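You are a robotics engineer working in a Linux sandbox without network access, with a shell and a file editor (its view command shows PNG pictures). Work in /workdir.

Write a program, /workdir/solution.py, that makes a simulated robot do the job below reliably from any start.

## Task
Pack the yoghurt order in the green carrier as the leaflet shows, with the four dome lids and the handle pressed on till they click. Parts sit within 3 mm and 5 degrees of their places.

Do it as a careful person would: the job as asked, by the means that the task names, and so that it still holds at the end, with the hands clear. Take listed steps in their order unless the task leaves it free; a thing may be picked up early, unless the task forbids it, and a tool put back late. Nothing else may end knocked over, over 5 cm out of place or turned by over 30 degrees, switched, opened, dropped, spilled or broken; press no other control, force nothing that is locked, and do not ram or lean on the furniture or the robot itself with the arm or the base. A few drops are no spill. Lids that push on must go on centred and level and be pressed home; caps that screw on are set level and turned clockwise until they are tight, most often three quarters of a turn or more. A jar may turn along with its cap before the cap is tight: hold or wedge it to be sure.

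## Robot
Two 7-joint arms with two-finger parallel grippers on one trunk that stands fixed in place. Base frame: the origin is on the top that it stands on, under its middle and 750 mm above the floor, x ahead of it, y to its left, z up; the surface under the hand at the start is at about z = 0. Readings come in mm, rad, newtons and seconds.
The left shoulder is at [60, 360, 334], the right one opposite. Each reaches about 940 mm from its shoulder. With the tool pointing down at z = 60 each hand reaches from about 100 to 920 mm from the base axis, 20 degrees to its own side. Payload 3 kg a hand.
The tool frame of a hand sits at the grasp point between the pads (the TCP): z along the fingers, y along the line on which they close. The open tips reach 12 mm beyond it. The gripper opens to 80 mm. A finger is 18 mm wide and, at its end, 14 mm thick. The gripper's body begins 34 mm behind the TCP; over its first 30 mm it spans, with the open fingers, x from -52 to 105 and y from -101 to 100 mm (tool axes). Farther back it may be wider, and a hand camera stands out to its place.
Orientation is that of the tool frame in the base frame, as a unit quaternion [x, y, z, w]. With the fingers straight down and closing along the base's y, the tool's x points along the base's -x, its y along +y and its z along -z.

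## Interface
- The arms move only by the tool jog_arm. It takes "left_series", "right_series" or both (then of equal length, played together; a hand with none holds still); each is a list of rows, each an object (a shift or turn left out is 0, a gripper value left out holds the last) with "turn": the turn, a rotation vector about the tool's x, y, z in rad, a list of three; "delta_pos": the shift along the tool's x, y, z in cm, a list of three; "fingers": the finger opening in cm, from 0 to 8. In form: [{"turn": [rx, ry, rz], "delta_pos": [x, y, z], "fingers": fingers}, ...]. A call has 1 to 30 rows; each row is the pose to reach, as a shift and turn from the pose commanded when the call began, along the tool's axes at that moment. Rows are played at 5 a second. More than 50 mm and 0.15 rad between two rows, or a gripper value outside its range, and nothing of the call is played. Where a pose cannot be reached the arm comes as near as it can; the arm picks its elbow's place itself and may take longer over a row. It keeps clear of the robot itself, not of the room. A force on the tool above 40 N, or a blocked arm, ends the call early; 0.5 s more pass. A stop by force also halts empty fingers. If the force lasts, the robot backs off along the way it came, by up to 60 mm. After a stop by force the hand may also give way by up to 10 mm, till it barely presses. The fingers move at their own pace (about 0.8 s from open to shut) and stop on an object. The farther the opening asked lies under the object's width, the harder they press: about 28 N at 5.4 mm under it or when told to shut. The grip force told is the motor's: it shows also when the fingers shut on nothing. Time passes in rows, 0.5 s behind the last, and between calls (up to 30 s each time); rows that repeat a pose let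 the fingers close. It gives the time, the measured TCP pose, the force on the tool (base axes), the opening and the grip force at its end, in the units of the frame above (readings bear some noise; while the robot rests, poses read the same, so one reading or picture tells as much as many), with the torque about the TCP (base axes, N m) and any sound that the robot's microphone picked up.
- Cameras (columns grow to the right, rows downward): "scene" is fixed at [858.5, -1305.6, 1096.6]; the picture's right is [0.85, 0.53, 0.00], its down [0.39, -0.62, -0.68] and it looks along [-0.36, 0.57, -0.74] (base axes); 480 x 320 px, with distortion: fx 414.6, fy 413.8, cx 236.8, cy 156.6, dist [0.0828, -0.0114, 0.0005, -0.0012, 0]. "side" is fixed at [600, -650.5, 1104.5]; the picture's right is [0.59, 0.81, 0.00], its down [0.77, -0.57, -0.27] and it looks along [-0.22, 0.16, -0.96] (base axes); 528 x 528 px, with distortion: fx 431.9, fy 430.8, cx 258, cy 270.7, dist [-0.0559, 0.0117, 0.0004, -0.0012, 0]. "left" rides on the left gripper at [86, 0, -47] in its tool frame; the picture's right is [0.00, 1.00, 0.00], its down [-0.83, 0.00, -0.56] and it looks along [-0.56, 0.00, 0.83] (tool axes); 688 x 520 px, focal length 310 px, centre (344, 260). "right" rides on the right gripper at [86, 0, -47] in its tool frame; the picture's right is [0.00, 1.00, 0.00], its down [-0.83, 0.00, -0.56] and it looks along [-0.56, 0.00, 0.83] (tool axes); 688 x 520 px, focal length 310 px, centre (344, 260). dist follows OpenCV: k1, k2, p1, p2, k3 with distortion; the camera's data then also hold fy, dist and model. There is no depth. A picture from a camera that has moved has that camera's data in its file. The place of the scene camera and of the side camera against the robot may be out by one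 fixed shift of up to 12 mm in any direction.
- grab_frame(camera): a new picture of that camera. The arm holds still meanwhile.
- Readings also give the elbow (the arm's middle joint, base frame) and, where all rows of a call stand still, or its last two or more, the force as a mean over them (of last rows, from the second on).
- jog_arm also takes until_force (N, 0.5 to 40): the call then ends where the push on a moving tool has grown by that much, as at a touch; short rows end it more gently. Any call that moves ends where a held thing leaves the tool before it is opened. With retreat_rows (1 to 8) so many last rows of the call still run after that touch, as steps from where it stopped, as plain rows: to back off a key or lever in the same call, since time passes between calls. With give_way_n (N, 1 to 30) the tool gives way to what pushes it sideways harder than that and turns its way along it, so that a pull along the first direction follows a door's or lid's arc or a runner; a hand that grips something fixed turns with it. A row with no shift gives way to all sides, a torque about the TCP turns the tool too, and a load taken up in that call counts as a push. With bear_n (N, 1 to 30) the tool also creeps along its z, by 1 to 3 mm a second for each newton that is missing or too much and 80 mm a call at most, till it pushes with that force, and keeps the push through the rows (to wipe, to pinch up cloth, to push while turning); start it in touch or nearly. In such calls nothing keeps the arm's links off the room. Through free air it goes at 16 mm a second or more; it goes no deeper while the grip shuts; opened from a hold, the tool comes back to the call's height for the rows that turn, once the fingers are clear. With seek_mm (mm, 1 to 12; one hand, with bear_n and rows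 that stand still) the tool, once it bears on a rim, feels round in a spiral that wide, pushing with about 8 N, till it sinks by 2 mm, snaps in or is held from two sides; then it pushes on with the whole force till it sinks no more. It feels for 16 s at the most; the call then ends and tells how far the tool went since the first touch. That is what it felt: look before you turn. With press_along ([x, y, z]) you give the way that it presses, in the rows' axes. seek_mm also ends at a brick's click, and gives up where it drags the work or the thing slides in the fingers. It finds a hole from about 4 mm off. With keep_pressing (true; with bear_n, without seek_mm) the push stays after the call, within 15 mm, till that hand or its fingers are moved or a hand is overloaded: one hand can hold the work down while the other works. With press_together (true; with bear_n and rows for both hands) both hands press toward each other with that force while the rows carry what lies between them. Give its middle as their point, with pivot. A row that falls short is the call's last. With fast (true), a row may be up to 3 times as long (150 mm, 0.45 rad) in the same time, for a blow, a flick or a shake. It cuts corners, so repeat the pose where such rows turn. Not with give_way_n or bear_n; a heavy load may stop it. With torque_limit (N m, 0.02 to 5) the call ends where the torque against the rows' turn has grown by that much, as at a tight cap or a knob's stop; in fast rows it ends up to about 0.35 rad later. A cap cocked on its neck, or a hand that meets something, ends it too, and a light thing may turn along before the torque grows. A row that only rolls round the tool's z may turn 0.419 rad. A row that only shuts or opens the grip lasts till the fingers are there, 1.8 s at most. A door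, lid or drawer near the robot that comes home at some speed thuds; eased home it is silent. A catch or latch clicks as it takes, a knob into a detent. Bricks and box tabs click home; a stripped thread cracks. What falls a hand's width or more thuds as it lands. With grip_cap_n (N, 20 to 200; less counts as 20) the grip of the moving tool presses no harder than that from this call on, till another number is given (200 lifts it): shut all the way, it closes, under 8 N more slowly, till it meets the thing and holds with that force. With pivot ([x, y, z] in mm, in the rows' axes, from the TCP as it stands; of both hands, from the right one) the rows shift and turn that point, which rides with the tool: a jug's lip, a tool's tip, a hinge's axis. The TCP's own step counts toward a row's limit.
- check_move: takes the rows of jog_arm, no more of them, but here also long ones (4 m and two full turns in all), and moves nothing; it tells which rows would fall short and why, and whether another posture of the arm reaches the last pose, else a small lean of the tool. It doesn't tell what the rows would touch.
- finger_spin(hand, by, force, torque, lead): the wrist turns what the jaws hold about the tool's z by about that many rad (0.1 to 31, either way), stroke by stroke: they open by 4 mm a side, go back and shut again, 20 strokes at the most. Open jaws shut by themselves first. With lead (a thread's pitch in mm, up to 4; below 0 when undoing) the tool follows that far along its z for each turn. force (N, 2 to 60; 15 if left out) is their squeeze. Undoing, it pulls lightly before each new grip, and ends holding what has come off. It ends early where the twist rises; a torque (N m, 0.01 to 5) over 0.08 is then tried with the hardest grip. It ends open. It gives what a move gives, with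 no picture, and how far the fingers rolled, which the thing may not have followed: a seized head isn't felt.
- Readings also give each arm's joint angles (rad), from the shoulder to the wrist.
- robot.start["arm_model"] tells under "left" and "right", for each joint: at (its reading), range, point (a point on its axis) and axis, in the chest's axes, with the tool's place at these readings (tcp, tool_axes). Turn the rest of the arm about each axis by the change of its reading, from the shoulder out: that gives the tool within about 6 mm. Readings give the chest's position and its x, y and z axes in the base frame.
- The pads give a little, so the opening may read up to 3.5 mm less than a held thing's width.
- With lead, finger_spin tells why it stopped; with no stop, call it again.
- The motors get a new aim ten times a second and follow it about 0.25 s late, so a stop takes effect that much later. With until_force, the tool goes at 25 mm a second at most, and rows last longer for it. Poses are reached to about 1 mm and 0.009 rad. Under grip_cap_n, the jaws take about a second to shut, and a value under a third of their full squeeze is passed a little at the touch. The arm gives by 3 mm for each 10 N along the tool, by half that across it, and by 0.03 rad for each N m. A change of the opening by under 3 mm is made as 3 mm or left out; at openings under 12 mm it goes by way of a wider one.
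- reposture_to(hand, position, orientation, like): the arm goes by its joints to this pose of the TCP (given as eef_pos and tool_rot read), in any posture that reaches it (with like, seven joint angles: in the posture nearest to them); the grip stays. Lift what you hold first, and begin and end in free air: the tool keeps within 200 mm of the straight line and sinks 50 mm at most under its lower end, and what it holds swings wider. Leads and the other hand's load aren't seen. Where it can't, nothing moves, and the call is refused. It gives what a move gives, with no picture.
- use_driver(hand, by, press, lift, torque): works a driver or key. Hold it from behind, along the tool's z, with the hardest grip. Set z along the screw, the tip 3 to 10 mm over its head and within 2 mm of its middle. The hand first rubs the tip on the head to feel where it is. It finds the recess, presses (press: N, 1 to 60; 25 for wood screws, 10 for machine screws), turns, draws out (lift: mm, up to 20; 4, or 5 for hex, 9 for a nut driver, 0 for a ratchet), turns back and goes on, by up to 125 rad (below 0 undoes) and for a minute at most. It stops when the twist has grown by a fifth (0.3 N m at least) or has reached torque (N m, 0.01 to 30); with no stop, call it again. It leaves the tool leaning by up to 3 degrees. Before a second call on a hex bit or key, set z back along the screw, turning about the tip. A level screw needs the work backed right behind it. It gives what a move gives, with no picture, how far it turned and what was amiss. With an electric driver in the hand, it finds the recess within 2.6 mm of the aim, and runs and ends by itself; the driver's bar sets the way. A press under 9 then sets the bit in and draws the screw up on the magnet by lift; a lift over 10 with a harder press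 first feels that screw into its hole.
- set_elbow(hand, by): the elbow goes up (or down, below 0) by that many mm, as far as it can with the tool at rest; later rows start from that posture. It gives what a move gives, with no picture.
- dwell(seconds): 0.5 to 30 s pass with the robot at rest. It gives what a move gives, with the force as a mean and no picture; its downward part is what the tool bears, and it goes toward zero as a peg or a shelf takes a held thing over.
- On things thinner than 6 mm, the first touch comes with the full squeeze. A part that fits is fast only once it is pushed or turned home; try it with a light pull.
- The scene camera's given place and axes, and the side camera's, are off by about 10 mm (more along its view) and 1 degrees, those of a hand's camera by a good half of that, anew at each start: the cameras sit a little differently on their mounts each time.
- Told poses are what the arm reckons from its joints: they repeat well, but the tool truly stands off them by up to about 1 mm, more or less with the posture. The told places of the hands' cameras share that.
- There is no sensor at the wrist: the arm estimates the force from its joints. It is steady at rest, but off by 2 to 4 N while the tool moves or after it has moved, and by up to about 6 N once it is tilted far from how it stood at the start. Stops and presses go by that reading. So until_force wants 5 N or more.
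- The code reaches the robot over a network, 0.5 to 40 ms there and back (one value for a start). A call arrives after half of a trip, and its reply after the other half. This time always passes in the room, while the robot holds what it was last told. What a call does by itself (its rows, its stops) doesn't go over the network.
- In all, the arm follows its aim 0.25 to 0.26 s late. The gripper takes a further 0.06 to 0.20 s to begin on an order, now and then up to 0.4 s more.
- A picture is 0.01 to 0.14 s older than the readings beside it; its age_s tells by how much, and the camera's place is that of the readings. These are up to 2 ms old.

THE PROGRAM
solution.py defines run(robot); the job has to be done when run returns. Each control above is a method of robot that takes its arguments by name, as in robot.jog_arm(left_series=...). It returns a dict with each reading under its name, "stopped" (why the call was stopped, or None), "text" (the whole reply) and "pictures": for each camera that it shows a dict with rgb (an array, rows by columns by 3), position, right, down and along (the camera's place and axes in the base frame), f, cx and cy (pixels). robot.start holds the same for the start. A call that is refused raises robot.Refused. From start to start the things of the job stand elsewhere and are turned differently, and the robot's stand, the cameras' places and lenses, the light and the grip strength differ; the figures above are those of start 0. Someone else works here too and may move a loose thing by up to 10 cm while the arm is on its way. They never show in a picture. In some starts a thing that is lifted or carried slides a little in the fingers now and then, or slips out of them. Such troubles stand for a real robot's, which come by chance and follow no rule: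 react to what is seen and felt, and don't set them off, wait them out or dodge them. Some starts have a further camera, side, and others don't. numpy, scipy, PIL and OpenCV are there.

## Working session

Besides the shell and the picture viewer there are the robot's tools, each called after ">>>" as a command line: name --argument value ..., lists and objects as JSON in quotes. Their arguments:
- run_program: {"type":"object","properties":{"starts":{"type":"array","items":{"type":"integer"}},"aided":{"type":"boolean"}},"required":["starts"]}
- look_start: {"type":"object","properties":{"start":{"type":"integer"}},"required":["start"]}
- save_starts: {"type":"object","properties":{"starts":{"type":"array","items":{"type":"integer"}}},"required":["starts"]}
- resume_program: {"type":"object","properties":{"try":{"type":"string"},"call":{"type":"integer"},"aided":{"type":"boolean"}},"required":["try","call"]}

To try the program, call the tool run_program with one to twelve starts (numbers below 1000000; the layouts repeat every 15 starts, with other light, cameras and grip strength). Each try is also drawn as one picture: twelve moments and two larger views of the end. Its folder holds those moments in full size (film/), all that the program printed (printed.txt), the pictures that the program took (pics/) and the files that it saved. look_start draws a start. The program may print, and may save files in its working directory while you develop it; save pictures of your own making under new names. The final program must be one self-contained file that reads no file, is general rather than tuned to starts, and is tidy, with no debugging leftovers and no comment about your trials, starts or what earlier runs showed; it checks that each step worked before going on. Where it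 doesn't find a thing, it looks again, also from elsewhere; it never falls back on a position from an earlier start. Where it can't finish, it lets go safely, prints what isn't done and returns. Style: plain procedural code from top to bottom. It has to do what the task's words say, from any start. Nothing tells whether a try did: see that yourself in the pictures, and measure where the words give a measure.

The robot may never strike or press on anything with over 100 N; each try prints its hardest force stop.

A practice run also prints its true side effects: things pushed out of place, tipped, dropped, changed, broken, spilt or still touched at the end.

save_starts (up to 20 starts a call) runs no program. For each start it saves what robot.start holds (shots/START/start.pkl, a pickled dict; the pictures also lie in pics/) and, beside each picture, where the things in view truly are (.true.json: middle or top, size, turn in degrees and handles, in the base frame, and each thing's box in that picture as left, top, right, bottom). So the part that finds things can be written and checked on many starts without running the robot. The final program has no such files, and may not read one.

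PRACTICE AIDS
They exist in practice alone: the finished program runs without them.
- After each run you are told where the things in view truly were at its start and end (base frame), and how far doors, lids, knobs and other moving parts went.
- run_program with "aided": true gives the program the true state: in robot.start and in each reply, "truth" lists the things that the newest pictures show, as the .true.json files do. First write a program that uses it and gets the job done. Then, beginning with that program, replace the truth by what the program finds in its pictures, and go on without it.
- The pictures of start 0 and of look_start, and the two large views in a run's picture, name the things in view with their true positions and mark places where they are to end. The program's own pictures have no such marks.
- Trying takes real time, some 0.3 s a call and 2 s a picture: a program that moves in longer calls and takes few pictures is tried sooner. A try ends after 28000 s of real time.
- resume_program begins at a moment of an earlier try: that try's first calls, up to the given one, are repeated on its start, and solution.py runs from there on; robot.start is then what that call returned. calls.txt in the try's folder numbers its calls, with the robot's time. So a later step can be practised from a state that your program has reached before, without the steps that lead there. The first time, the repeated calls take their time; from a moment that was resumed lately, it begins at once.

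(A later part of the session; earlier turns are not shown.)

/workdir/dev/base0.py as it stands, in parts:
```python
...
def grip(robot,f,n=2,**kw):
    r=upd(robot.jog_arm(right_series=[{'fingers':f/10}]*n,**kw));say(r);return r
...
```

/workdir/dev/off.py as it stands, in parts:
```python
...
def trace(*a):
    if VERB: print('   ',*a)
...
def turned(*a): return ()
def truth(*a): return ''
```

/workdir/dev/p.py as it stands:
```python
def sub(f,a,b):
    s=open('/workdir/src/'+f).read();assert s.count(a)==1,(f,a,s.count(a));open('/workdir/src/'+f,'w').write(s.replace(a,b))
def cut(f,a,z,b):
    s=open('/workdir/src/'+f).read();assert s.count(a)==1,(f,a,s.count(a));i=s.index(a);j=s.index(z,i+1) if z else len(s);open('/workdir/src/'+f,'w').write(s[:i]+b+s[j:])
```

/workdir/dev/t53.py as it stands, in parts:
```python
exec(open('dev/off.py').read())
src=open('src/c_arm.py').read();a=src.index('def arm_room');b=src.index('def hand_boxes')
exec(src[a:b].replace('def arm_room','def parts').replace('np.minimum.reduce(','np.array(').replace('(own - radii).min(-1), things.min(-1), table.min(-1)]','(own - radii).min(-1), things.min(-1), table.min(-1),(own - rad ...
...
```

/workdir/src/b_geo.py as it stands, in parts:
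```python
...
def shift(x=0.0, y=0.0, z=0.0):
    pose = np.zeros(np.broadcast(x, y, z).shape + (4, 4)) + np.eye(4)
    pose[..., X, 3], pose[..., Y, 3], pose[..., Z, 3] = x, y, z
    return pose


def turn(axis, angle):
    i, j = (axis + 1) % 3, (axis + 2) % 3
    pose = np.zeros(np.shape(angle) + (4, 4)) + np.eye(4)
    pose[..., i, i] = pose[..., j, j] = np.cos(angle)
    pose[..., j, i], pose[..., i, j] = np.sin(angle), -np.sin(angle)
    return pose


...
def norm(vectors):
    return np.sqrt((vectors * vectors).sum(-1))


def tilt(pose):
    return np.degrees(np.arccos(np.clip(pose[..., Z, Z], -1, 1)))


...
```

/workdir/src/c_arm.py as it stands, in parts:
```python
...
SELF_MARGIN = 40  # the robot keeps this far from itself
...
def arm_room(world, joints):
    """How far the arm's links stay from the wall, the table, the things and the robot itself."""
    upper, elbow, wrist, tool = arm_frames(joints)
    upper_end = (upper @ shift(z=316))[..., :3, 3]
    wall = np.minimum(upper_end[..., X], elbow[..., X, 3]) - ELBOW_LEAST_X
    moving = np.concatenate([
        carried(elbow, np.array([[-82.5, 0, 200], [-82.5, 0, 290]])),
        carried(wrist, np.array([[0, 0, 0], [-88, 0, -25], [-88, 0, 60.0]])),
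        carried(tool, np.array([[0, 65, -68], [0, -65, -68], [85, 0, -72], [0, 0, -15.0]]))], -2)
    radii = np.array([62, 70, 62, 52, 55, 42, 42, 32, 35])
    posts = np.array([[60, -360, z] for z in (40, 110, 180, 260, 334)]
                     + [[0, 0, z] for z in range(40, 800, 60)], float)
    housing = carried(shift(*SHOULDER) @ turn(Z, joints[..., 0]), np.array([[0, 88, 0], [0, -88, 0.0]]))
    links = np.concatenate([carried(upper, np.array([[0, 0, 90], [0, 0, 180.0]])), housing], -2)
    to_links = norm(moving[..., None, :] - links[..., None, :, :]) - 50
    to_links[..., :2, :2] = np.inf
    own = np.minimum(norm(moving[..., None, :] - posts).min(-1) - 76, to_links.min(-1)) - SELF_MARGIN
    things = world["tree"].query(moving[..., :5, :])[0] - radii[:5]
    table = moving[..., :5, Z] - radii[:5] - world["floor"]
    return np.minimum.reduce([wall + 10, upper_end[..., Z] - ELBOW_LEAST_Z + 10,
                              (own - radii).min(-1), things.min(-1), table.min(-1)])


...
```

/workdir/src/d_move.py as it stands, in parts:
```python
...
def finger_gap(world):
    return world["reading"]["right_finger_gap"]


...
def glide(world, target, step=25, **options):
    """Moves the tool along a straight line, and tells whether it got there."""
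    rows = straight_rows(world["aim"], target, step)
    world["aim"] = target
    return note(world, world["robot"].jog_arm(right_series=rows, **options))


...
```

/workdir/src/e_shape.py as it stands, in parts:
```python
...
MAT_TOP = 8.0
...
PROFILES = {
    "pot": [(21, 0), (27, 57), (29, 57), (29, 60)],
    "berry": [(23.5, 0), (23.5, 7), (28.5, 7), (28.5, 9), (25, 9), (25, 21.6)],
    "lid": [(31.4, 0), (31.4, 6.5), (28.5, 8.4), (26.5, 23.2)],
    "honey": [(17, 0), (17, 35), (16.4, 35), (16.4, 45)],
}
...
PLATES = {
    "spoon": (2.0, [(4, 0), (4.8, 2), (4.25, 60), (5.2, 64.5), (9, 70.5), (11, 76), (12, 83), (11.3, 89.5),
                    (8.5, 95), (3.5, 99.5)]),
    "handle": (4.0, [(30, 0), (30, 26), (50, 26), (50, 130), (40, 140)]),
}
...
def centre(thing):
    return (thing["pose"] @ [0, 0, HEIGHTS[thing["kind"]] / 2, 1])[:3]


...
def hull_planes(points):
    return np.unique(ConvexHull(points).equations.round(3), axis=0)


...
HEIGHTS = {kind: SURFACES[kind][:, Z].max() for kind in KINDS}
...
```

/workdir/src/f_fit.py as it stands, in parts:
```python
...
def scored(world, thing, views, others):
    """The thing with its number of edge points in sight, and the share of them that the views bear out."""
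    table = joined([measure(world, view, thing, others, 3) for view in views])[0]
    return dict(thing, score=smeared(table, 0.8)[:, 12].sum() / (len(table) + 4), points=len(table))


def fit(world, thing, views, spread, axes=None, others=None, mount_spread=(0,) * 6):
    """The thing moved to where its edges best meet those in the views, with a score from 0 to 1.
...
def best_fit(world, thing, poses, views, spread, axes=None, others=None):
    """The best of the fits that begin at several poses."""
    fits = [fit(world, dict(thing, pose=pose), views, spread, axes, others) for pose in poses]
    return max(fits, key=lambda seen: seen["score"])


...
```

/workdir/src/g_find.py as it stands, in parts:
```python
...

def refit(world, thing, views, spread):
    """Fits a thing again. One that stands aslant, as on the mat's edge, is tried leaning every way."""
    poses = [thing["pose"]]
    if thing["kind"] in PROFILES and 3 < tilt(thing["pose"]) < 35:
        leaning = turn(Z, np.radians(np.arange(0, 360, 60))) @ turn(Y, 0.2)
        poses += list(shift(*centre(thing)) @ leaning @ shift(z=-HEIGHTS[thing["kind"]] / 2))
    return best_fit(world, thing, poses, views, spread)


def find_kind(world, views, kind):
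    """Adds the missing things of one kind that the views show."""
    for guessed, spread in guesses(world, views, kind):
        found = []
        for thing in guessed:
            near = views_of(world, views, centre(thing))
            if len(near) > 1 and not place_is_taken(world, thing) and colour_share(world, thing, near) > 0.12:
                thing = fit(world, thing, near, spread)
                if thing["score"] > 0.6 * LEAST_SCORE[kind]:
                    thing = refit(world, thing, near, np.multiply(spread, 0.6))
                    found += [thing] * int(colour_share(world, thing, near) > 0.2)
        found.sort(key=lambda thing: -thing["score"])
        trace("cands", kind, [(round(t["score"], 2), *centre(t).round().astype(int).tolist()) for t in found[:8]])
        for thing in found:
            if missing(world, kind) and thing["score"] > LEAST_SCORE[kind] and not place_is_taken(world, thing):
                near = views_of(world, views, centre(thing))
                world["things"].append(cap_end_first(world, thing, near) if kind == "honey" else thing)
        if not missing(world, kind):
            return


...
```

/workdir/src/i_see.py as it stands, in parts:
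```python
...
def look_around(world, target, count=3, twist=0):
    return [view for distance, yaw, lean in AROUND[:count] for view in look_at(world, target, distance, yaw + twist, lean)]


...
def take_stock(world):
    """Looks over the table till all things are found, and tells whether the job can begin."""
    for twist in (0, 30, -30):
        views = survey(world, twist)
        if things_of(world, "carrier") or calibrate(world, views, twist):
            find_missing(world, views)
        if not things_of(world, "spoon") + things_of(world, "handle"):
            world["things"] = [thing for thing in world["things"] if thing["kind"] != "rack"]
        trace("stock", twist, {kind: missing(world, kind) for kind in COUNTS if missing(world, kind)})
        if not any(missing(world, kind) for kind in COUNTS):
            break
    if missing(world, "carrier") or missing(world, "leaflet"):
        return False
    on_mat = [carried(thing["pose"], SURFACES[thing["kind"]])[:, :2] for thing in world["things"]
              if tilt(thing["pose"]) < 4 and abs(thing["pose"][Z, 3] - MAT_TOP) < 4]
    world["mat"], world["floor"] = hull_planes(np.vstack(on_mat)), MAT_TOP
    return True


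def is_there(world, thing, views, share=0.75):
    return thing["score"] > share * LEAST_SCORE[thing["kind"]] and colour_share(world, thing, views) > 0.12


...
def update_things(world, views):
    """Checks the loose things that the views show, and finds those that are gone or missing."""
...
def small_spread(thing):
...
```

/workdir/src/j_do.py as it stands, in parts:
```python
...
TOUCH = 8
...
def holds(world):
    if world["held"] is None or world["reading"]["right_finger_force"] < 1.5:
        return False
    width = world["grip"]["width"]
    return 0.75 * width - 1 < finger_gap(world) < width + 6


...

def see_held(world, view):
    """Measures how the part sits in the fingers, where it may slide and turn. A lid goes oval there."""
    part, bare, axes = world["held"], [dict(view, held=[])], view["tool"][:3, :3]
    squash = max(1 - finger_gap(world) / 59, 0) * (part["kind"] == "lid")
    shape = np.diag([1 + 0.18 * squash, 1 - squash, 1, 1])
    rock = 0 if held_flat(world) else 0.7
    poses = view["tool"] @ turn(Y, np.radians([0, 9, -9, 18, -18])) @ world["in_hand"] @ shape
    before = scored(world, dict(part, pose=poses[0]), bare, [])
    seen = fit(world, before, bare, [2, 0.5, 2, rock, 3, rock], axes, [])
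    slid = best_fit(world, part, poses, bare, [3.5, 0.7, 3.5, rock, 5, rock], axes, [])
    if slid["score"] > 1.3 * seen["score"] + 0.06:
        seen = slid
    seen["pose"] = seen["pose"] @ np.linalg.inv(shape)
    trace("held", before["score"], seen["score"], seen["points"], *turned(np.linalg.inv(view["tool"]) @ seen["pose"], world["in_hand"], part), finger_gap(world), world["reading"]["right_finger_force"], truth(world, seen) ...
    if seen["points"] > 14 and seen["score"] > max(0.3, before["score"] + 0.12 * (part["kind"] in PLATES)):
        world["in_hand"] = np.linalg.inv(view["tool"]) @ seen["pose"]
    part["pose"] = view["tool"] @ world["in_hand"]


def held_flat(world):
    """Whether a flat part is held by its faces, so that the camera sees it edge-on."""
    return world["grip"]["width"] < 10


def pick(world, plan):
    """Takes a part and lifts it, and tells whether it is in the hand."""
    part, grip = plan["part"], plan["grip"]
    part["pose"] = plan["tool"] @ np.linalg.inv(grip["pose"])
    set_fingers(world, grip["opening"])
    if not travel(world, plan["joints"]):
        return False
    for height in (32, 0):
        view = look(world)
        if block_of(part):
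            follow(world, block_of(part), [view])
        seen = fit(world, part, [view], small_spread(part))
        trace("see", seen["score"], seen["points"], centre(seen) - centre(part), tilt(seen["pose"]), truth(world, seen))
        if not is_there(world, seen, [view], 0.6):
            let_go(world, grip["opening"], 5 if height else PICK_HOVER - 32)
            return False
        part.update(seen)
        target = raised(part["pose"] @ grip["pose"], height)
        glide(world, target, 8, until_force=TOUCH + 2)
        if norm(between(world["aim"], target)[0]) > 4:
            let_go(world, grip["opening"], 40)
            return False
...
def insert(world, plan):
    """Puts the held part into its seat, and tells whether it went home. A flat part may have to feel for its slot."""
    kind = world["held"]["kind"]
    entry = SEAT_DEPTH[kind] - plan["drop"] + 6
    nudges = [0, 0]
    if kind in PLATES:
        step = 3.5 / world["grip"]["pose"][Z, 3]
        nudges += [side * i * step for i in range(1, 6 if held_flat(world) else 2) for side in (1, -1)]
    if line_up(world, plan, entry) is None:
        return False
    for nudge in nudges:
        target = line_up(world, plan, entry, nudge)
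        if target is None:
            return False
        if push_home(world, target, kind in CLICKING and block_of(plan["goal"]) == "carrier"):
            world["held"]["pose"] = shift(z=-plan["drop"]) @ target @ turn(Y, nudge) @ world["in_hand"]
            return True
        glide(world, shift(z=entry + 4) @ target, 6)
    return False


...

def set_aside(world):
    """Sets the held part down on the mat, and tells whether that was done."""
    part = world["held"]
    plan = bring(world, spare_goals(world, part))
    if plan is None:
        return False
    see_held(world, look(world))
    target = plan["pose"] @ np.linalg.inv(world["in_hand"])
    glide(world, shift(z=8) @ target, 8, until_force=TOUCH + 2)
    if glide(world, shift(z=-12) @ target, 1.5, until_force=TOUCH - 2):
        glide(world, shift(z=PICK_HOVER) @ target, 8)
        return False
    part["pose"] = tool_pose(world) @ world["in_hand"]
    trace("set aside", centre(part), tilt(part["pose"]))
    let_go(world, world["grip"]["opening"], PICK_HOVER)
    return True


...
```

```bash
cd /workdir; cat dev/wrap.py dev/p.py dev/build.sh dev/join.py dev/dg.py dev/lg.sh dev/off.py dev/rv.py dev/dry.py; ls dev runs shots | head -150
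```

```text
# ======== dev wrapper
import pickle as _pk, time as _tm, traceback as _tb
_G = dict(world=None, n=0, f=None, minx=999, t0=_tm.time(), truth=[])
_NAME={'pot':'yoghurt pot','berry':'berry tub','granola':'granola tub','honey':'honey portion','lid':'dome lid','spoon':'birch spoon','carrier':'pot carrier'}
np.set_printoptions(precision=1, suppress=True, linewidth=200)
def _fmt(a):
    if isinstance(a,(float,np.floating)): return '%.2f'%a
    return str(a).replace("np.float64","")
def trace(*a):
    w=_G['world']
    _G['f'].write('%6.1f c%d '%(w['reading']['t'] if w else 0,_G.get('calls',0))+' '.join(map(_fmt,a))+'\n');_G['f'].flush()
def turned(a,b,part):
    c=np.r_[0,0,HEIGHTS[part['kind']]/2,1]
    return (a@c-b@c)[:3],np.degrees(Rotation.from_matrix(a[:3,:3]@b[:3,:3].T).as_rotvec())
def truth(world,t):
    T=[a for a in _G['truth'] or [] if a['name']==_NAME.get(t['kind'])]
    if not T: return ''
    a=min(T,key=lambda a:norm(centre(t)-a['centre']));d=centre(t)-a['centre']
    return 'err %s tilt %s'%(d,a.get('tilt')) if norm(d)<25 else ''
_note=note
def note(world,reply):
    _G['world']=world;_G['calls']=_G.get('calls',0)+1
    want=world['aim'];ok=_note(world,reply)
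    _G['minx']=min(_G['minx'],reply['right_elbow'][0])
    if 'left the tool' in str(reply['stopped']) or 'thud' in str(reply.get('heard')): trace('SLIP',world['held'] and world['held']['kind'],tool_pose(world)[:3,3],finger_gap(world))
    if not ok or reply.get('heard'): trace('   !',reply['stopped'] and reply['stopped'].replace('(right hand): the force on the tool changed by as much as was asked','FORCE').split('; the comm')[0][:90],reply.get('heard'),between(want,tool_pose(world))[0],np.array(reply['right_joint angles']) if not reply['stopped'] else '')
    return ok
def grab(world):
    r=world['robot'].grab_frame(camera='right');_G['truth']=r.get('truth');_G['calls']=_G.get('calls',0)+1
    p=r['pictures']['right'];n=_G['n'];_G['n']+=1
    _pk.dump(dict(pic=dict(p,rgb=cv2.imencode('.png',p['rgb'])[1]),gap=finger_gap(world),truth=r.get('truth'),state={k:v for k,v in world.items() if k not in ('robot','reading','cloud','tree','random')},q=world['reading']['right_joint angles'],call=_G['calls']),open('v%03d.pkl'%n,'wb'))
    trace('   view',n)
    return p
_find_way=find_way
def find_way(world,goal,straight):
    way=_find_way(world,goal,straight)
    if way is None: trace('   NO WAY',np.array(world['reading']['right_joint angles']),goal)
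    return way
_run=run
def run(robot):
    _G['f']=open('log.txt','w')
    try: _run(robot)
    except Exception:
        print(_tb.format_exc()[-900:]);trace(_tb.format_exc())
    print('t %.0f real %.0f views %d elbow %.0f'%(_G['world']['reading']['t'],_tm.time()-_G['t0'],_G['n'],_G['minx']))
def sub(f,a,b):
    s=open('/workdir/src/'+f).read();assert s.count(a)==1,(f,a,s.count(a));open('/workdir/src/'+f,'w').write(s.replace(a,b))
def cut(f,a,z,b):
    s=open('/workdir/src/'+f).read();assert s.count(a)==1,(f,a,s.count(a));i=s.index(a);j=s.index(z,i+1) if z else len(s);open('/workdir/src/'+f,'w').write(s[:i]+b+s[j:])
cd /workdir
if [ "$1" = final ]; then cat src/[a-y]_*.py | grep -v '^ *trace(' | python3 dev/join.py > solution.py
else cat src/[a-y]_*.py dev/wrap.py $1 > solution.py; fi
python3 -m py_compile solution.py
import sys,re
s=sys.stdin.read()
s=re.sub(r'\n+(# -{10,})',r'\n\n\n\1',s)
sys.stdout.write(s)
import sys,glob,re
import numpy as np
def nums(s): return [float(x) for x in re.findall(r'-?\d+\.\d*',s)]
for d in sorted(glob.glob('/workdir/runs/%03d_*'%int(sys.argv[1]))):
    if len(sys.argv)>2 and d.split('start')[1] not in sys.argv[2:]: continue
    print('==',d.split('/')[-1]);plan=None;last=None;v=0;ref=0;prevp=None
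    for l in open(d+'/log.txt'):
        l=re.sub(r'\s+',' ',l).replace('[ ','[').strip();t=l.split(' ')
        if len(t)<3: continue
        k=t[2];show=False
        if k=='view': v=t[3];continue
        if k=='PLAN':
            key=l.split('PLAN')[1].split('[')[0];c=float(l.split('cost ')[1].split()[0])
            show=key==prevp or c>10 or l.endswith('False');prevp=key;plan=t[3]
        elif k=='stock': show='{}' not in l
        elif k=='see': show=float(t[3])<.3 or np.abs(nums(l.split('[')[1])[:3]).max()>3.5
        elif k=='held': show=float(t[4])<.3 or np.abs(nums(l.split('[')[1])[:3]).max()>3.2 or np.abs(nums(l.split('[')[2])[:3]).max()>4
        elif k=='inserted': show=float(t[3])>(5 if plan in('lid','handle') else 3.2)
        elif k=='confirm': show=float(t[3])<.35 or np.abs(nums(l.split('[')[1])[:3]).max()>2.2
        elif k in('carrier','rack'): show=float(t[3])<.42 or np.abs(nums(l.split('[')[1])[:3]).max()>2.2
        elif k=='!':
            show='snap' not in l and not ('FORCE' in l and last in('carrier','below') )
        elif k=='REFUSED': ref+=1
        elif k in('SLIP','LOST','gone','no','NO','set') or 'Traceback' in l: show=True
        elif k=='bring': show='None' in l
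        last=k
        if show: print('  %s v%s %s: %s'%(t[1],v,plan,' '.join(t[2:]).replace('stopped in row','row')[:125]))
    if ref: print('  refusals',ref)
# lg.sh run start [from to] : log without views
sed -n "${3:-1},${4:-\$}p" /workdir/runs/$(printf %03d $1)_start$2/log.txt | awk '/   view /{v=v" "$NF;next}{if(v!=""){n=split(v,a," ");printf "[v%s%s] ",a[1],(n>1?"-"a[n]:"");v=""};print}' | sed 's/ *stopped in row//; s/(right hand): the force on the tool changed by as much as was asked; the commanded pose now *l*/FORCE/; s/np.float64//g; s/  */ /g; s/\[ /[/g' | cut -c1-${W:-170}
import pickle,time,sys,json,glob
for f in sorted(glob.glob('/workdir/src/[a-y]_*.py')): exec(compile(open(f).read(),f,'exec'))
np.set_printoptions(precision=2,suppress=True,linewidth=200)
cv2.setNumThreads(1)
def load(s):
    D=pickle.load(open('/workdir/data/s%d.pkl'%s,'rb'))
    V=[make_view(v['pic'],v['r']['right_finger_gap']) for v in D['views']]
    w=dict(mount=CAMERA.copy(),things=[],held=None,random=np.random.default_rng(0))
    T=json.load(open('/workdir/shots/%d/pics/000_scene.true.json'%s))['things']
    return w,V,T
def draw(w,view,things,sc=2,ctr=None,half=None,col=(255,0,0),others=()):
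    rgb=(255*(view['rgb']/255.)**0.75).astype('uint8')
    if ctr is None: M=np.array([[sc,0,0],[0,sc,0.]]);size=(int(688*sc),int(520*sc))
    else:
        u=project(w,view,np.array([ctr],float))[0];M=np.array([[sc,0,half*sc-u[0]*sc],[0,sc,half*sc-u[1]*sc]]);size=(int(2*half*sc),)*2
    im=cv2.warpAffine(rgb,M,size,flags=cv2.INTER_CUBIC)
    for t in things:
        P=carried(t['pose'],edges(t['kind'],(np.linalg.inv(t['pose'])@camera_pose(w,view))[:3,3])[0])
        P=P[in_sight(w,dict(view,held=[]),P,[o for o in others if o is not t])]
        if len(P)==0: continue
        for u in project(w,view,P):
            u=M@np.r_[u,1]
            if np.abs(u).max()<5000: cv2.circle(im,(int(round(u[0]*16)),int(round(u[1]*16))),12,col,-1,cv2.LINE_AA,4)
    return im
def sheet(ims,n,f='/workdir/pics/m.png'):
    ims=list(ims)
    while len(ims)%n: ims.append(ims[0]*0)
    cv2.imwrite(f,np.vstack([np.hstack(ims[i:i+n]) for i in range(0,len(ims),n)])[...,::-1])
def yaw_of(P): return np.degrees(np.arctan2(P[1,0],P[0,0]))
def pk(f):
    d=pickle.load(open(f,'rb'));return make_view(d['pic'],d['r']['right_finger_gap'])
VERB=False
def trace(*a):
    if VERB: print('   ',*a)
NAME={'pot':'yoghurt pot','berry':'berry tub','granola':'granola tub','honey':'honey portion','lid':'dome lid','spoon':'birch spoon','carrier':'pot carrier'}
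def report(w,T):
    out=[]
    for kind in COUNTS:
        txt=kind[:3]+':'
        for t in things_of(w,kind):
            tr=min(T,key=lambda a:norm(centre(t)-a['centre']));d=centre(t)-tr['centre']
            txt+=' %.2f'%t.get('score',0)+('(e%.1f z%.1f t%d/%d)'%(norm(d[:2]),d[2],tilt(t['pose']),tr['tilt']) if norm(d)<12 and tr['name']==NAME.get(kind) else '[%d,%d,%.0f t%d]'%(*centre(t),tilt(t['pose'])))
        out.append(txt+' MISSING'*missing(w,kind))
    return out
def rundir(run): return glob.glob('/workdir/runs/%03d_*'%run)[0] if isinstance(run,int) else '/workdir/runs/%03d_start%s'%(int(run.split(':')[0]),run.split(':')[1])
def rv(run,n):
    d=pickle.load(open(rundir(run)+'/v%03d.pkl'%n,'rb'));d['pic']['rgb']=cv2.imdecode(d['pic']['rgb'],1)
    v=make_view(d['pic'],d['gap']);w=dict(d['state'],random=np.random.default_rng(0),doubt=0,refused=[],reading={'right_joint angles':d['q'],'right_finger_gap':d['gap']})
    if w['held'] is not None: w['held']['pose']=v['tool']@w.get('in_hand',w.get('grip'));v['held']=[dict(w['held'])]
    return w,v,d['truth']
def turned(*a): return ()
def truth(*a): return ''
exec(open('dev/off.py').read())
# rv.py run cols scale overlay views...
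run,cols,sc,ov=sys.argv[1],int(sys.argv[2]),float(sys.argv[3]),int(sys.argv[4]);ims=[]
for n in map(int,sys.argv[5:]):
    w,v,T=rv(run,n);th=[t for t in w['things'] if t['kind']!='leaflet']
    im=draw(w,v,th if ov else [],sc,others=th);cv2.putText(im,str(n),(4,20),0,.7,(255,255,0),2);ims.append(im)
sheet(ims,cols)
exec(open('dev/off.py').read())
import os
KIND={v:k for k,v in NAME.items()}
def dryworld(s):
    w=pickle.load(open('data/w%d.pkl'%s,'rb'));T=json.load(open('/workdir/shots/%d/pics/000_scene.true.json'%s))['things']
    for tr in T:
        k=KIND[tr['name']]
        if missing(w,k) and min(norm(centre(t)-tr['centre']) for t in w['things'])>15: w['things'].append(dict(kind=k,pose=shift(*tr['centre'])@shift(z=-HEIGHTS[k]/2)))
    if missing(w,'handle'):
        g=min([seat_pose(w,s) for s in rack_seats(w,'handle')],key=lambda p:p[0,3]);w['things'].append(dict(kind='handle',pose=g))
    w.update(held=None,random=np.random.default_rng(0),floor=8,doubt=0,refused=[],reading={'right_joint angles':[0,-.2,0,2.4,0,1,-.8],'right_finger_gap':80})
    w['mat']=hull_planes(np.vstack([carried(t["pose"], SURFACES[t["kind"]])[:, :2] for t in w["things"] if tilt(t["pose"]) < 4 and abs(t["pose"][Z, 3] - MAT_TOP) < 4]))
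    return w
if __name__=='__main__':
  for s in map(int,sys.argv[1:]):
    w=dryworld(s);c=things_of(w,'carrier')[0];t0=time.time();txt='%d c(%d,%d,%d) '%(s,*c['pose'][:2,3],yaw_of(c['pose']))
    for step in [STEPS[int(i)] for i in os.environ.get('ST','012345')]:
        for t in w['things']:
            if t['kind'] in ('pot','berry','granola','lid') and step[0][0] in ('honey','spoon','handle') and 'seat' not in t:
                st=[s for k,s in open_seats(w,sum(STEPS,[])) if k==t['kind']][0];t.update(seat=st,pose=seat_pose(w,st))
        txt+=' '+step[0][0]+':'
        for kind,seat in sorted(step,key=lambda a:norm(seat_pose(w,a[1])[:2,3]-SHOULDER[:2])):
          for rep in range(3):
            refresh_obstacles(w)
            goal=dict(seat=seat,pose=seat_pose(w,seat));parts=unpacked(w,kind)
            if not parts: break
            p=plan_next(w,kind,seat)
            if not p:
                txt+=' NONE(r%d,%s)'%(norm(goal['pose'][:2,3]-SHOULDER[:2]),[(*centre(t)[:2].astype(int).tolist(),int(tilt(t['pose']))) for t in parts])
                parts[0].update(goal);break
            w['reading']['right_finger_gap']=p['grip']['opening']
            a=find_way(w,p['joints'],True);w['reading']['right_joint angles']=p['joints']
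            w['held']=p['part'];w['in_hand']=np.linalg.inv(p['grip']['pose']);refresh_obstacles(w);w['reading']['right_finger_gap']=p['grip']['width']
            b=find_way(w,p['place']['joints'],True);w['reading']['right_joint angles']=p['place']['joints'];w['held']=None
            fl=lambda q:'F' if abs(q[4])>2 else 's' if abs(q[4])>.8 else ''
            seated='seat' in p['place']['goal']
            if p['cost']>4.5 or not a or not b or not seated:
                txt+=' [%.0f l%.0f%s d%d %s%s/%s%s%s]'%(p['cost'],np.degrees(np.arctan2(p['grip']['pose'][Z,X],-p['grip']['pose'][Z,Z])),'face'*(p['grip']['width']==2),p['place']['drop'],len(a) if a else 'X',fl(p['joints']),len(b) if b else 'X',fl(p['place']['joints']),'' if seated else ' ASIDE t%d %s %s'%(tilt(p['place']['pose']),p['place']['pose'][:2,3].round(),p['place']['pose'][:2,2].round(1)))
            if seated: p['part'].update(goal);break
            p['part']['pose']=p['place']['pose'] if tilt(p['place']['pose'])>45 else shift(*p['place']['pose'][:2,3],8)
    print(txt,'%.0f s'%(time.time()-t0),flush=True)
dev:
base0.py
build.sh
cal0.pkl
cal0.py
cal1.pkl
cal1.py
dg.py
dry.py
e1.py
e2.py
e3.py
ik.py
ik0.py
join.py
kin.py
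lg.sh
map.py
mont.py
off.py
p.py
pk.py
prof.py
rack.py
rect.py
rv.py
side.py
st.py
survey.py
sv.py
t1.py
t10.py
t11.py
t12.py
t13.py
t14.py
t15.py
t16.py
t17.py
t18.py
t19.py
t2.py
t20.py
t21.py
t22.py
t23.py
t24.py
t25.py
t26.py
t27.py
t28.py
t29.py
t3.py
t30.py
t31.py
t32.py
t33.py
t34.py
t4.py
t40.py
t41.py
t42.py
t43.py
t44.py
t45.py
t46.py
t47.py
t48.py
t49.py
t5.py
t50.py
t51.py
t52.py
t53.py
t54.py
t6.py
t7.py
t8.py
t9.py
wrap.py
x1.py
x2.py

runs:
002_start0
003_start0
004_start0
005_start0
005_start4
005_start9
006_start1
006_start10
006_start11
006_start12
006_start13
006_start14
006_start2
006_start3
006_start5
006_start6
006_start7
006_start8
007_start5
008_start5
009_start0
009_start1
009_start2
009_start5
010_start5
011_start1
011_start10
011_start12
011_start2
011_start3
011_start4
011_start7
011_start9
012_start0
012_start11
012_start13
012_start14
012_start17
012_start22
012_start24
012_start25
012_start27
012_start5
012_start6
012_start8

shots:
0
1
10
11
12
13
14
2
3
4
5
6
7
8
9
```

View /workdir/start0/pics/000_side.png

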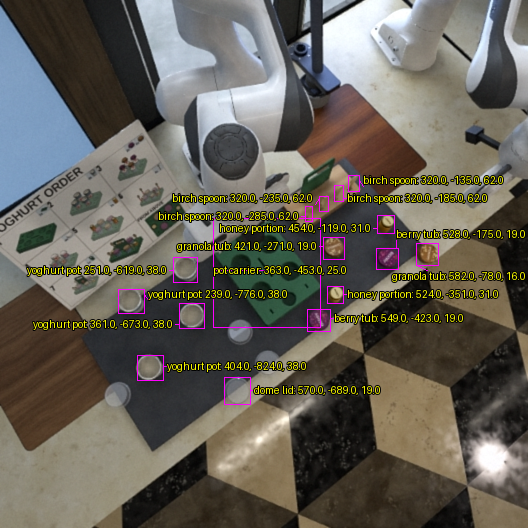

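```bash
cd /workdir; ls runs/012_start8 | grep -v '^v' ; ls runs/012_start8/film; python3 dev/dg.py 12 8 0 22 14 | cut -c1-170 | head -90
```

```text
calls.txt
film
film.png
log.txt
pics
printed.txt
solution.py
00_0s.png
01_36s.png
02_88s.png
03_137s.png
04_197s.png
05_282s.png
06_365s.png
07_507s.png
08_696s.png
09_907s.png
10_1006s.png
11_1129s.png
== 012_start0
  c265 v84 honey: PLAN honey (-101, 0) [524.3 -350.4 31.3] 0.68 cost 10.64 lean 30.00 w 33 drop 17 True
  c307 v97 spoon: see 0.29 36 [1.2 -0.4 -0.1] 1.12 err [1.2 0.1 1.2] tilt 0
  c313 v99 spoon: held 0.29 0.53 34 [5.4 -0.8 3.8] [-0. -0.1 -0. ] 2.00 16.60 err [1.2 -6. 1.6] tilt 1 SLID
  c320 v101 spoon: inserted 29.04 [0.2, 1.6, -0.2] 2.00
  c324 v102 spoon: inserted 29.16 [0.1, 2.8, 1.0] 2.00
  c328 v103 spoon: inserted 28.85 [-0.2, 1.3, 0.8] 2.00
  c332 v104 spoon: inserted 28.91 [0.1, 2.0, 0.7] 2.00
  c336 v105 spoon: inserted 29.18 [0.2, 1.2, 2.2] 2.00
  c338 v106 spoon: held 0.22 0.50 44 [6.3 -0.3 1.3] [0. 2.9 -0. ] 2.00 17.10 err [-14. -1.1 3.1] tilt 6 SLID
  c346 v109 spoon: carrier 0.68 396 [2.4 -0. 0.2]
  c352 v111 spoon: inserted 30.62 [-0.6, 1.9, 2.0] 2.00
  c356 v112 spoon: inserted 30.54 [0.6, 2.2, -0.3] 2.00
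  c360 v113 spoon: inserted 30.36 [-0.8, 1.7, 1.1] 2.00
  c364 v114 spoon: inserted 29.57 [-0.1, 1.9, 1.3] 2.00
  c368 v115 spoon: inserted 28.89 [-1.4, 1.8, -0.3] 2.00
  c370 v116 spoon: held 0.13 0.44 50 [6.7 0.1 0.3] [0. 2.7 -0. ] 2.00 17.00 SLID
  c382 v120 spoon: held 0.12 0.16 34 [0. -0.7 0.1] [-0. -6.4 0. ] 2.00 16.90 err [-22.5 -3.2 5. ] tilt 6
  c386 v121 spoon: inserted 24.42 [-0.3, 4.1, 1.0] 2.00
  c390 v122 spoon: inserted 24.88 [-2.3, 3.9, 1.6] 2.00
  c394 v123 spoon: inserted 24.86 [-0.6, 1.9, 0.9] 2.00
  c398 v124 spoon: inserted 23.67 [1.0, 2.7, 1.4] 2.00
  c402 v125 spoon: inserted 24.09 [-2.9, 2.4, 1.2] 2.00
  c404 v126 spoon: held 0.13 0.41 21 [-15.6 1.8 -2.6] [0. -14.4 0. ] 2.00 16.50 err [-5.2 -0.6 -0.3] tilt 4 SLID
  c417 v131 spoon: held 0.28 0.47 15 [-12.9 -0.4 -6.8] [-0. -18. 0.] 2.00 16.50 err [1.8 8.9 -2. ] tilt 14 SLID
  c427 v135 spoon: held 0.26 0.22 15 [0.1 0.2 0.1] [0. -0.2 0. ] 2.00 16.60 err [1.3 8.9 -4.3] tilt 33
  c427 v135 spoon: rack 0.24 44 [-3.9 1. 0.4]
  c434 v138 spoon: rack 0.75 201 [18. 4. 0.2]
  c440 v140 spoon: ! row 10 FORCE None [11.5 -0.4 -7.8]
  c440 v140 spoon: inserted 13.86 [0.3, 0.9, 1.3] 2.00
  c453 v145 spoon: gone spoon [352.6 -139.7 62.9] 0.23
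  c453 v145 spoon: gone spoon [331.8 -238. 63.4] 0.17
  c453 v145 spoon: gone spoon [344.1 -189.6 63.2] 0.22
  c478 v157 spoon: rack 0.81 308 [-1.7 -7.1 -0.2]
  c478 v157 spoon: gone spoon [256.5 -279.4 63.2] 0.05
  c478 v157 spoon: PLAN spoon (-101, 55) [340.6 -197.2 62.3] 0.28 cost 24.13 lean 70.00 w 23 drop 8 True
  c538 v175 spoon: no plan spoon
  c569 v190 spoon: no plan spoon
== 012_start14
  c37 v16 None: stock 0 {'pot': 2}
  c159 v58 berry: confirm 0.44 106 [0.5 2.5 0.7] 1.78 err [-1.9 0.2 0.1] tilt 0
  c190 v68 granola: held 0.29 0.29 90 [-0.4 -0.1 0.2] [-0.1 -0.4 -0.1] 49.60 17.30 err [1. -0.3 -1.3] tilt 2
  c212 v75 berry: held 0.23 0.27 82 [0.1 0.2 -0.7] [-0. 2.5 -0. ] 49.60 17.90 err [0.6 -0.1 -0.5] tilt 1
  c266 v89 lid: held 0.06 0.25 147 [-1.9 -0. -0. ] [-0.1 0.4 -0.1] 52.40 17.30
  c268 v90 lid: held 0.09 0.24 149 [-2.5 0.1 0.7] [0.3 -0. -0. ] 52.40 17.60
  c285 v94 lid: held 0.10 0.24 148 [-0.7 0.1 -0.6] [-0.2 0.8 -0.1] 52.00 17.70
  c332 v107 honey: ! None None [0.9 0.2 -2.4] [-0.5 0.3 0.1 2.6 0.1 0.4 0.6]
  c333 v107 honey: ! None None [-0.5 -1. 2.7] [-0.5 0.1 0.1 2.6 0.1 0.5 0.6]
  c413 v132 spoon: no plan handle
  c419 v135 spoon: no plan handle
  c425 v138 spoon: no plan handle
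  c431 v141 spoon: no plan handle
  c437 v144 spoon: no plan handle
  c443 v147 spoon: no plan handle
  c449 v150 spoon: no plan handle
== 012_start22
  c140 v48 granola: SLIP granola [453.5 -128.7 81.6] 35.10
  c140 v48 granola: ! row 5 (right hand): the held thing left the tool None [-3.5 -0. 10.7]
  c140 v48 granola: LOST 35.10 0.10 [453.5 -128.7 81.6]
  c148 v51 granola: PLAN granola (-45, 45) [420.5 -35.7 18.3] 0.49 cost 2.18 lean 20.00 w 50 drop 0 True
  c162 v56 granola: carrier 0.41 92 [-0.1 -0.1 -0.2]
  c208 v70 lid: see 0.28 156 [-0.4 1. 0.8] 2.33
  c210 v71 lid: see 0.28 156 [1. -3.2 0.4] 4.63
  c212 v71 lid: ! None None [3.2 1.1 -3.8] [-0.9 0.8 0.1 1.9 -0.1 -0. -3.1]
  c214 v71 lid: ! None None [-2.9 -0.7 3.5] [-0.9 0.7 0.2 1.9 -0.1 0. -3.1]
  c220 v74 lid: gone lid [578.4 -827.8 23.5] 0.03
  c220 v74 lid: PLAN lid (45, 45) [526.8 -634. 19.7] 0.92 cost 2.26 lean 30.00 w 58 drop 0 True
  c294 v94 lid: ! row 11 FORCE None [-0.1 -0.2 -15.7]
  c338 v106 honey: confirm 0.61 96 [-2.5 -0.4 0.6] 3.88 err [0.4 -0.9 0.2] tilt 0
  c342 v107 spoon: see 0.27 74 [0.4 0.5 0.2] 0.61 err [0.1 1.1 0.9] tilt 0
  c370 v116 spoon: held 0.18 0.29 49 [0.6 -0.5 0.5] [0. 0.9 -0. ] 1.90 20.10 err [-0.2 0.6 2.1] tilt 0
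  c372 v117 spoon: held 0.21 0.29 47 [0.3 -0.5 0.1] [-0. 1.6 0. ] 1.90 20.40 err [-0.7 -0.1 2.1] tilt 0
  c374 v117 spoon: ! None None [0.1 0.6 -2.5] [-0.7 -0.1 -0. 2.8 0.4 0.7 0.5]
  c376 v117 spoon: ! None None [0.1 -1.1 2.7] [-0.7 -0.2 -0. 2.8 0.3 0.9 0.5]
  c377 v118 spoon: confirm 0.33 50 [-0.4 0.2 0.1] 0.11 err [-0.3 -0.1 -0. ] tilt 0
  c380 v119 spoon: see 0.25 73 [0.2 0.2 0. ] 0.80 err [0.1 -0.6 0.8] tilt 0
  c399 v125 spoon: see 0.28 74 [0.4 -0.4 0.4] 1.10 err [-0.1 -0.5 1.1] tilt 0
  c424 v133 handle: held 0.23 0.73 24 [-11.5 0.2 -10.7] [0. -21.5 -0. ] 3.70 19.70 SLID
  c433 v135 handle: inserted 22.40 [-0.4, -3.6, 0.1] 3.70
  c437 v136 handle: inserted 22.40 [-0.9, -0.2, -0.3] 3.70
  c439 v137 handle: held 0.33 0.52 21 [17.7 -0.1 10.2] [0. 17. -0.] 3.70 19.70 SLID
  c454 v142 handle: inserted 13.62 [-0.7, -0.6, -0.3] 3.70
  c456 v143 handle: held 0.33 0.69 58 [15.7 -0. 8.3] [0. 15.1 -0. ] 3.70 19.80 SLID
  c470 v147 handle: held 0.12 0.40 22 [-19.6 0.1 -7.2] [-0. -13.7 0. ] 3.70 19.90 SLID
  c484 v151 handle: held 0.31 0.71 21 [-10.5 0.1 -5.3] [-0. -6.2 -0. ] 3.70 20.10 SLID
  c497 v156 handle: ! row 8 FORCE None [12.2 -0.4 -15.1]
  c497 v156 handle: inserted 19.44 [0.3, 0.0, -0.5] 3.70
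  c501 v157 handle: ! row 7 FORCE None [13.5 -0.3 -14.5]
  c501 v157 handle: inserted 19.83 [0.5, -2.4, -1.4] 3.70
  c505 v158 handle: ! row 7 FORCE None [13.2 0.4 -15.4]
```

```bash
cd /workdir; cat > /tmp/e.py <<'EOF'
exec(open('/workdir/dev/p.py').read())
cut('j_do.py','def see_held(','def held_flat(','''def see_held(world, view):
    """Measures how the part sits in the fingers, where it may slide and turn. A lid goes oval there."""
    part, bare, axes = world["held"], [dict(view, held=[])], view["tool"][:3, :3]
    if not is_flat(world["grip"]):
        squash = max(1 - finger_gap(world) / 59, 0) * (part["kind"] == "lid")
        shape = np.diag([1 + 0.18 * squash, 1 - squash, 1, 1])
        poses = view["tool"] @ turn(Y, np.radians([0, 9, -9, 18, -18])) @ world["in_hand"] @ shape
        before = scored(world, dict(part, pose=poses[0]), bare, [])
        seen = fit(world, before, bare, [2, 0.5, 2, 0.7, 3, 0.7], axes, [])
        slid = best_fit(world, part, poses, bare, [3.5, 0.7, 3.5, 0.7, 5, 0.7], axes, [])
        if slid["score"] * min(slid["points"] / (seen["points"] + 1), 1) > 1.3 * seen["score"] + 0.06:
            seen = slid
        seen["pose"] = seen["pose"] @ np.linalg.inv(shape)
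        trace("held", before["score"], seen["score"], seen["points"], *turned(np.linalg.inv(view["tool"]) @ seen["pose"], world["in_hand"], part), finger_gap(world), world["reading"]["right_finger_force"], truth(world, seen), "SLID" * (seen is slid))
        if seen["points"] > 14 and seen["score"] > max(0.3, before["score"] + 0.12 * (part["kind"] in PLATES)):
            world["in_hand"] = np.linalg.inv(view["tool"]) @ seen["pose"]
    part["pose"] = view["tool"] @ world["in_hand"]
    trace("   in hand", truth(world, part))


''')
cut('j_do.py','def held_flat(','def pick(','''def is_flat(grip):
    """Whether a grip is on the faces of a flat part, so that the camera sees the part edge-on."""
    return grip["width"] < 10


''')
sub('j_do.py','''        seen = fit(world, part, [view], small_spread(part))
        trace("see"''','''        seen = fit(world, part, [view], [0, 0.7, 0, 0.7, 0, 0.3] if is_flat(grip) else small_spread(part))
        trace("see"''')
sub('j_do.py','''        if not is_there(world, seen, [view], 0.6):''','''        if not is_there(world, seen, [view], 0.5 if part["kind"] in PLATES else 0.8):''')
sub('j_do.py','''        nudges += [side * i * step for i in range(1, 6 if held_flat(world) else 2) for side in (1, -1)]''',
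'''        nudges += [side * angle for angle in np.arange(step, 0.3 if is_flat(world["grip"]) else 1.5 * step, step)
                   for side in (1, -1)]''')
sub('j_do.py','''                set_aside(world)
    if world["held"]:''','''                set_aside(world)
        if holds(world):
            glide(world, shift(z=-world["aim"][Z, 3]) @ world["aim"], 5, until_force=TOUCH)
    if world["held"]:''')
sub('c_arm.py','''    own = np.minimum(norm(moving[..., None, :] - posts).min(-1) - 76, to_links.min(-1)) - SELF_MARGIN
''','''    own = np.minimum(norm(moving[..., None, :] - posts).min(-1) - 76, to_links.min(-1))
    own -= SELF_MARGIN - 6 * min(world["doubt"], 3)
''')
cut('g_find.py','def refit(','def find_kind(','''def refit(world, thing, views, spread):
    """Fits a thing again. One that stands aslant, as on the mat's edge, is tried leaning every way."""
    if not is_aslant(thing):
        return fit(world, thing, views, spread)
    x, y, z = centre(thing) - [0, 0, HEIGHTS[thing["kind"]] / 2]
    leaning = shift(x, y, 5 if z < 20 else z) @ turn(Z, np.radians(np.arange(0, 360, 60))) @ turn(Y, 0.2)
    thing = best_fit(world, thing, [thing["pose"], *leaning], views, [3, 3, 3, 5, 5, 0])
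    return fit(world, thing, views, small_spread(thing))


def is_aslant(thing):
    return thing["kind"] in PROFILES and 3 < tilt(thing["pose"]) < 35


''')
sub('i_see.py','''    world["mat"], world["floor"] = hull_planes(np.vstack(on_mat)), MAT_TOP
''','''    world["mat"], world["floor"] = hull_planes(np.vstack(on_mat)), MAT_TOP
    for thing in [thing for thing in world["things"] if is_aslant(thing)]:
        trace("aslant", thing["kind"], centre(thing), tilt(thing["pose"]), thing["score"])
        update_things(world, look_around(world, centre(thing)))
        trace("aslant", thing["kind"], centre(thing), tilt(thing["pose"]), thing["score"])
''')
EOF
python3 /tmp/e.py; sh dev/build.sh; cat dev/t54.py; grep -n "held_flat" src/*; sed -n 405,420p runs/012_start14/calls.txt | cut -c1-150
```

```text
exec(open('dev/off.py').read())
for run,c in (('12:27',(576.6,-905.35,16.8)),('11:12',(576.6,-905.35,16.8)),('11:7',(579.8,-827,17)),('11:10',(473.4,-896.4,18.2))):
    w,_,_=rv(run,18);V=[rv(run,n)[1] for n in range(17)]
    t=min(things_of(w,'lid'),key=lambda t:norm(centre(t)-c));near=views_of(w,V,centre(t));oth=neighbours(w,t)
    print(run,centre(t),tilt(t['pose']),t['score'],[int(norm(camera_pose(w,v)[:3,3]-c)) for v in near])
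    R=[]
    for a in np.radians(np.arange(0,360,60)):
        for z in (17,):
            P=shift(*centre(t)[:2],z)@turn(Z,a)@turn(Y,.17)@shift(z=-11.6)
            u=fit(w,dict(t,pose=P),near,[2.4,2.4,1.8,5.4,5.4,0],others=oth);R.append(u)
    for u in sorted(R,key=lambda u:-u['score'])[:4]: print('    %.2f'%u['score'],centre(u),'%.1f'%tilt(u['pose']),u['pose'][:2,2])
405 623.4 s reposture_to
406 623.5 s grab_frame
407 625.1 s jog_arm
408 625.1 s grab_frame
409 626.3 s jog_arm
410 628.5 s jog_arm
411 629.6 s jog_arm
412 631.6 s jog_arm
413 631.6 s grab_frame
414 634.0 s reposture_to
415 634.0 s grab_frame
416 635.9 s reposture_to
417 635.9 s grab_frame
418 638.1 s reposture_to
419 638.1 s grab_frame
420 639.5 s reposture_to
```

```bash
cd /workdir; grep -h " held " runs/011_*/log.txt runs/012_*/log.txt | python3 -c "
import sys,re
import numpy as np
n=0
for l in sys.stdin:
    n+=1
    p=l.split('[')
    try:
        a=[float(x) for x in re.findall(r'-?\d+\.\d*',p[1])[:3]];b=[float(x) for x in re.findall(r'-?\d+\.\d*',p[2])]
    except: continue
    if abs(b[1])>5 and b[3]>10: print(re.sub(r'\s+',' ',l)[:130])
print(n)
"; grep -c . /dev/null; for d in runs/011_* runs/012_*; do echo -n "$d "; grep -c SLIP $d/log.txt; done | tr '\n' ' '
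```

```text
 534.3 c326 held 0.12 0.22 136 [ 1. -0.2 -1.8] [-0.3 7.1 0. ] 58.50 16.90 
 535.9 c328 held 0.13 0.24 136 [ 0.7 -0.2 -1.5] [-0.5 7. 0.1] 58.50 17.50 
 543.9 c334 held 0.10 0.23 138 [ 0.1 -0.4 -1.1] [0.1 8.6 0. ] 58.50 17.70 
 571.2 c354 held 0.08 0.22 136 [ 0.8 -0.3 -2. ] [-0.1 9.5 -0. ] 58.50 16.60 
 580.9 c362 held 0.12 0.23 137 [-0.1 -0.4 -1.2] [-0.3 8.3 0.1] 58.50 17.50 
 588.8 c368 held 0.13 0.22 135 [ 0.2 -0.5 -1.9] [-0.6 7.4 0. ] 58.50 16.80 
 213.0 c132 held 0.39 0.46 72 [-0.3 -0.1 1.4] [-0.1 -5.7 -0.1] 49.70 19.80 err [-0.7 0.1 -3.1] tilt 2 
 229.9 c128 held 0.44 0.45 87 [ 0.8 -0. -0.5] [-0.1 -6.5 -0. ] 49.60 17.30 err [0.6 0.9 0.2] tilt 2 
 268.2 c155 held 0.43 0.53 58 [ 0.8 -0. -0.1] [ 0. -7. 0.] 49.80 16.50 err [ 0.1 -0.4 -0.6] tilt 3 
 408.4 c264 held 0.10 0.32 133 [-0.9 -0.2 3. ] [ 0.8 23.3 -0.1] 50.20 18.50 SLID 
 335.1 c200 held 0.24 0.37 120 [-0.5 -0.5 0.7] [ 0.2 -6.4 -0.2] 50.20 17.20 
 481.8 c278 held 0.16 0.34 134 [ 2.8 -0.4 1.9] [ -0.2 -24.3 -0.1] 53.50 16.60 SLID 
1339
0
runs/011_start1 0 runs/011_start10 0 runs/011_start12 1 runs/011_start2 1 runs/011_start3 0 runs/011_start4 0 runs/011_start7 0 runs/011_start9 0 runs/012_start0 0 runs/012_start11 0 runs/012_start13 0 runs/012_start14 0 runs/012_start17 0 runs/012_start22 1 runs/012_start24 0 runs/012_start25 0 runs/012_start27 0 runs/012_start5 0 runs/012_start6 0 runs/012_start8 3 
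```

```bash
cd /workdir; grep -l "23.3 -0.1\] 50.20" runs/01[12]_*/log.txt;  grep -l "24.3  -0.1\] 53.50" runs/01[12]_*/log.txt; cat dev/x1.py dev/x2.py dev/t28.py
```

```text
runs/012_start27/log.txt
runs/012_start8/log.txt

ELBOW_LIMIT=-40
def _run(robot):
    world = dict(robot=robot, reading=robot.start, clicks=0, doubt=0, floor=50, things=[], held=None, random=np.random.default_rng(1))
    world["aim"] = tool_pose(world)
    world['things']=[dict(kind='leaflet',pose=shift(160,-740)),dict(kind='rack',pose=shift(290,-210,8)@turn(Z,np.pi/2)),dict(kind='handle',pose=shift(260,-210,12)@turn(Z,np.pi/2))]
    refresh_obstacles(world);park_left_arm(world)
    R=world['random'];out=[];n=0;world['floor']=72
    while n<130:
        far=R.uniform()<.3
        r=R.uniform(380,550) if far else R.uniform(190,330);a=np.radians(R.uniform(-55,45))
        T=shift(60+r*np.cos(a),-360+r*np.sin(a),R.uniform(105,240))@pointing_down(R.uniform(-180,180),R.choice([0,0,10,20,30,40]))
        if hand_room(T,hand_boxes(80),world['cloud'],72)<15: continue
        q,c=best_posture(world,T[None],world['reading']['right_joint angles'])
        if c>7: continue
        way=_find_way(world,q)
        for j in way or []:
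            n+=1;tool=arm_frames(j)[3];q0=np.array(world['reading']['right_joint angles']);t0=world['reading']['t']
            try: rep=robot.reposture_to(hand='right',position=list(tool[:3,3]),like=list(j),orientation=list(Rotation.from_matrix(tool[:3,:3]).as_quat()))
            except robot.Refused as e:
                out.append(dict(q0=q0,like=j,refused=str(e)));break
            world['aim']=tool;ok=note(world,rep)
            out.append(dict(q0=q0,like=j,q=np.array(rep['right_joint angles']),dt=rep['t']-t0,stopped=rep['stopped'],text=rep['text']))
            if not ok: break
    _pk.dump(out,open('rep.pkl','wb'))

def run(robot):
    np.set_printoptions(precision=2,suppress=True)
    home=np.array(robot.start['right_joint angles']);print('home',home)
    def go(q):
        tool=arm_frames(q)[3]
        try:
            r=robot.reposture_to(hand="right", position=list(tool[:3, 3]), like=list(q),orientation=list(Rotation.from_matrix(tool[:3, :3]).as_quat()))
            return 'ok%.2f'%norm(np.array(r['right_joint angles'])-q)
        except robot.Refused as e: return 'NO:'+str(e)[:12]
    G=np.array([1.173, -0.819, -1.515, 2.873, -1.419, 0.999, -0.669]);T=arm_frames(G)[3]
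    for dz in (0,15,40,90):
        out=[]
        for d in (-.3,-.12,0,.12,.3):
            J=postures(shift(z=dz)@T);J=J[joint_room(J).min(-1)>.02];J=J[np.abs(J[:,6]-G[6]-d)<.03]
            if not len(J): continue
            q=J[np.argmin(norm(J-G))];r=go(q);out.append('%s %s'%(r,q[:6].round(1)))
            if r[:2]=='ok': go(home)
        print(dz,' | '.join(out))
exec(open('dev/off.py').read())
ims=[]
for a in sys.argv[1:]:
    run,n,k=a.split(',');n=int(n);w,v,_=rv(run,n)
    if k=='h': h=w['held']
    else:
        ray=camera_pose(w,v)@[0,-20,170,1];h=min(things_of(w,k),key=lambda t:norm(centre(t)-ray[:3]))
    d=norm(centre(h)-camera_pose(w,v)[:3,3]);half=min(125,int(17000/d))
    im=draw(w,v,[h],180/half,centre(h),half);im=cv2.resize(im,(360,360));cv2.putText(im,'%s %d'%(run,n),(4,20),0,.7,(255,255,0),2);ims.append(im)
sheet(ims,4)
```

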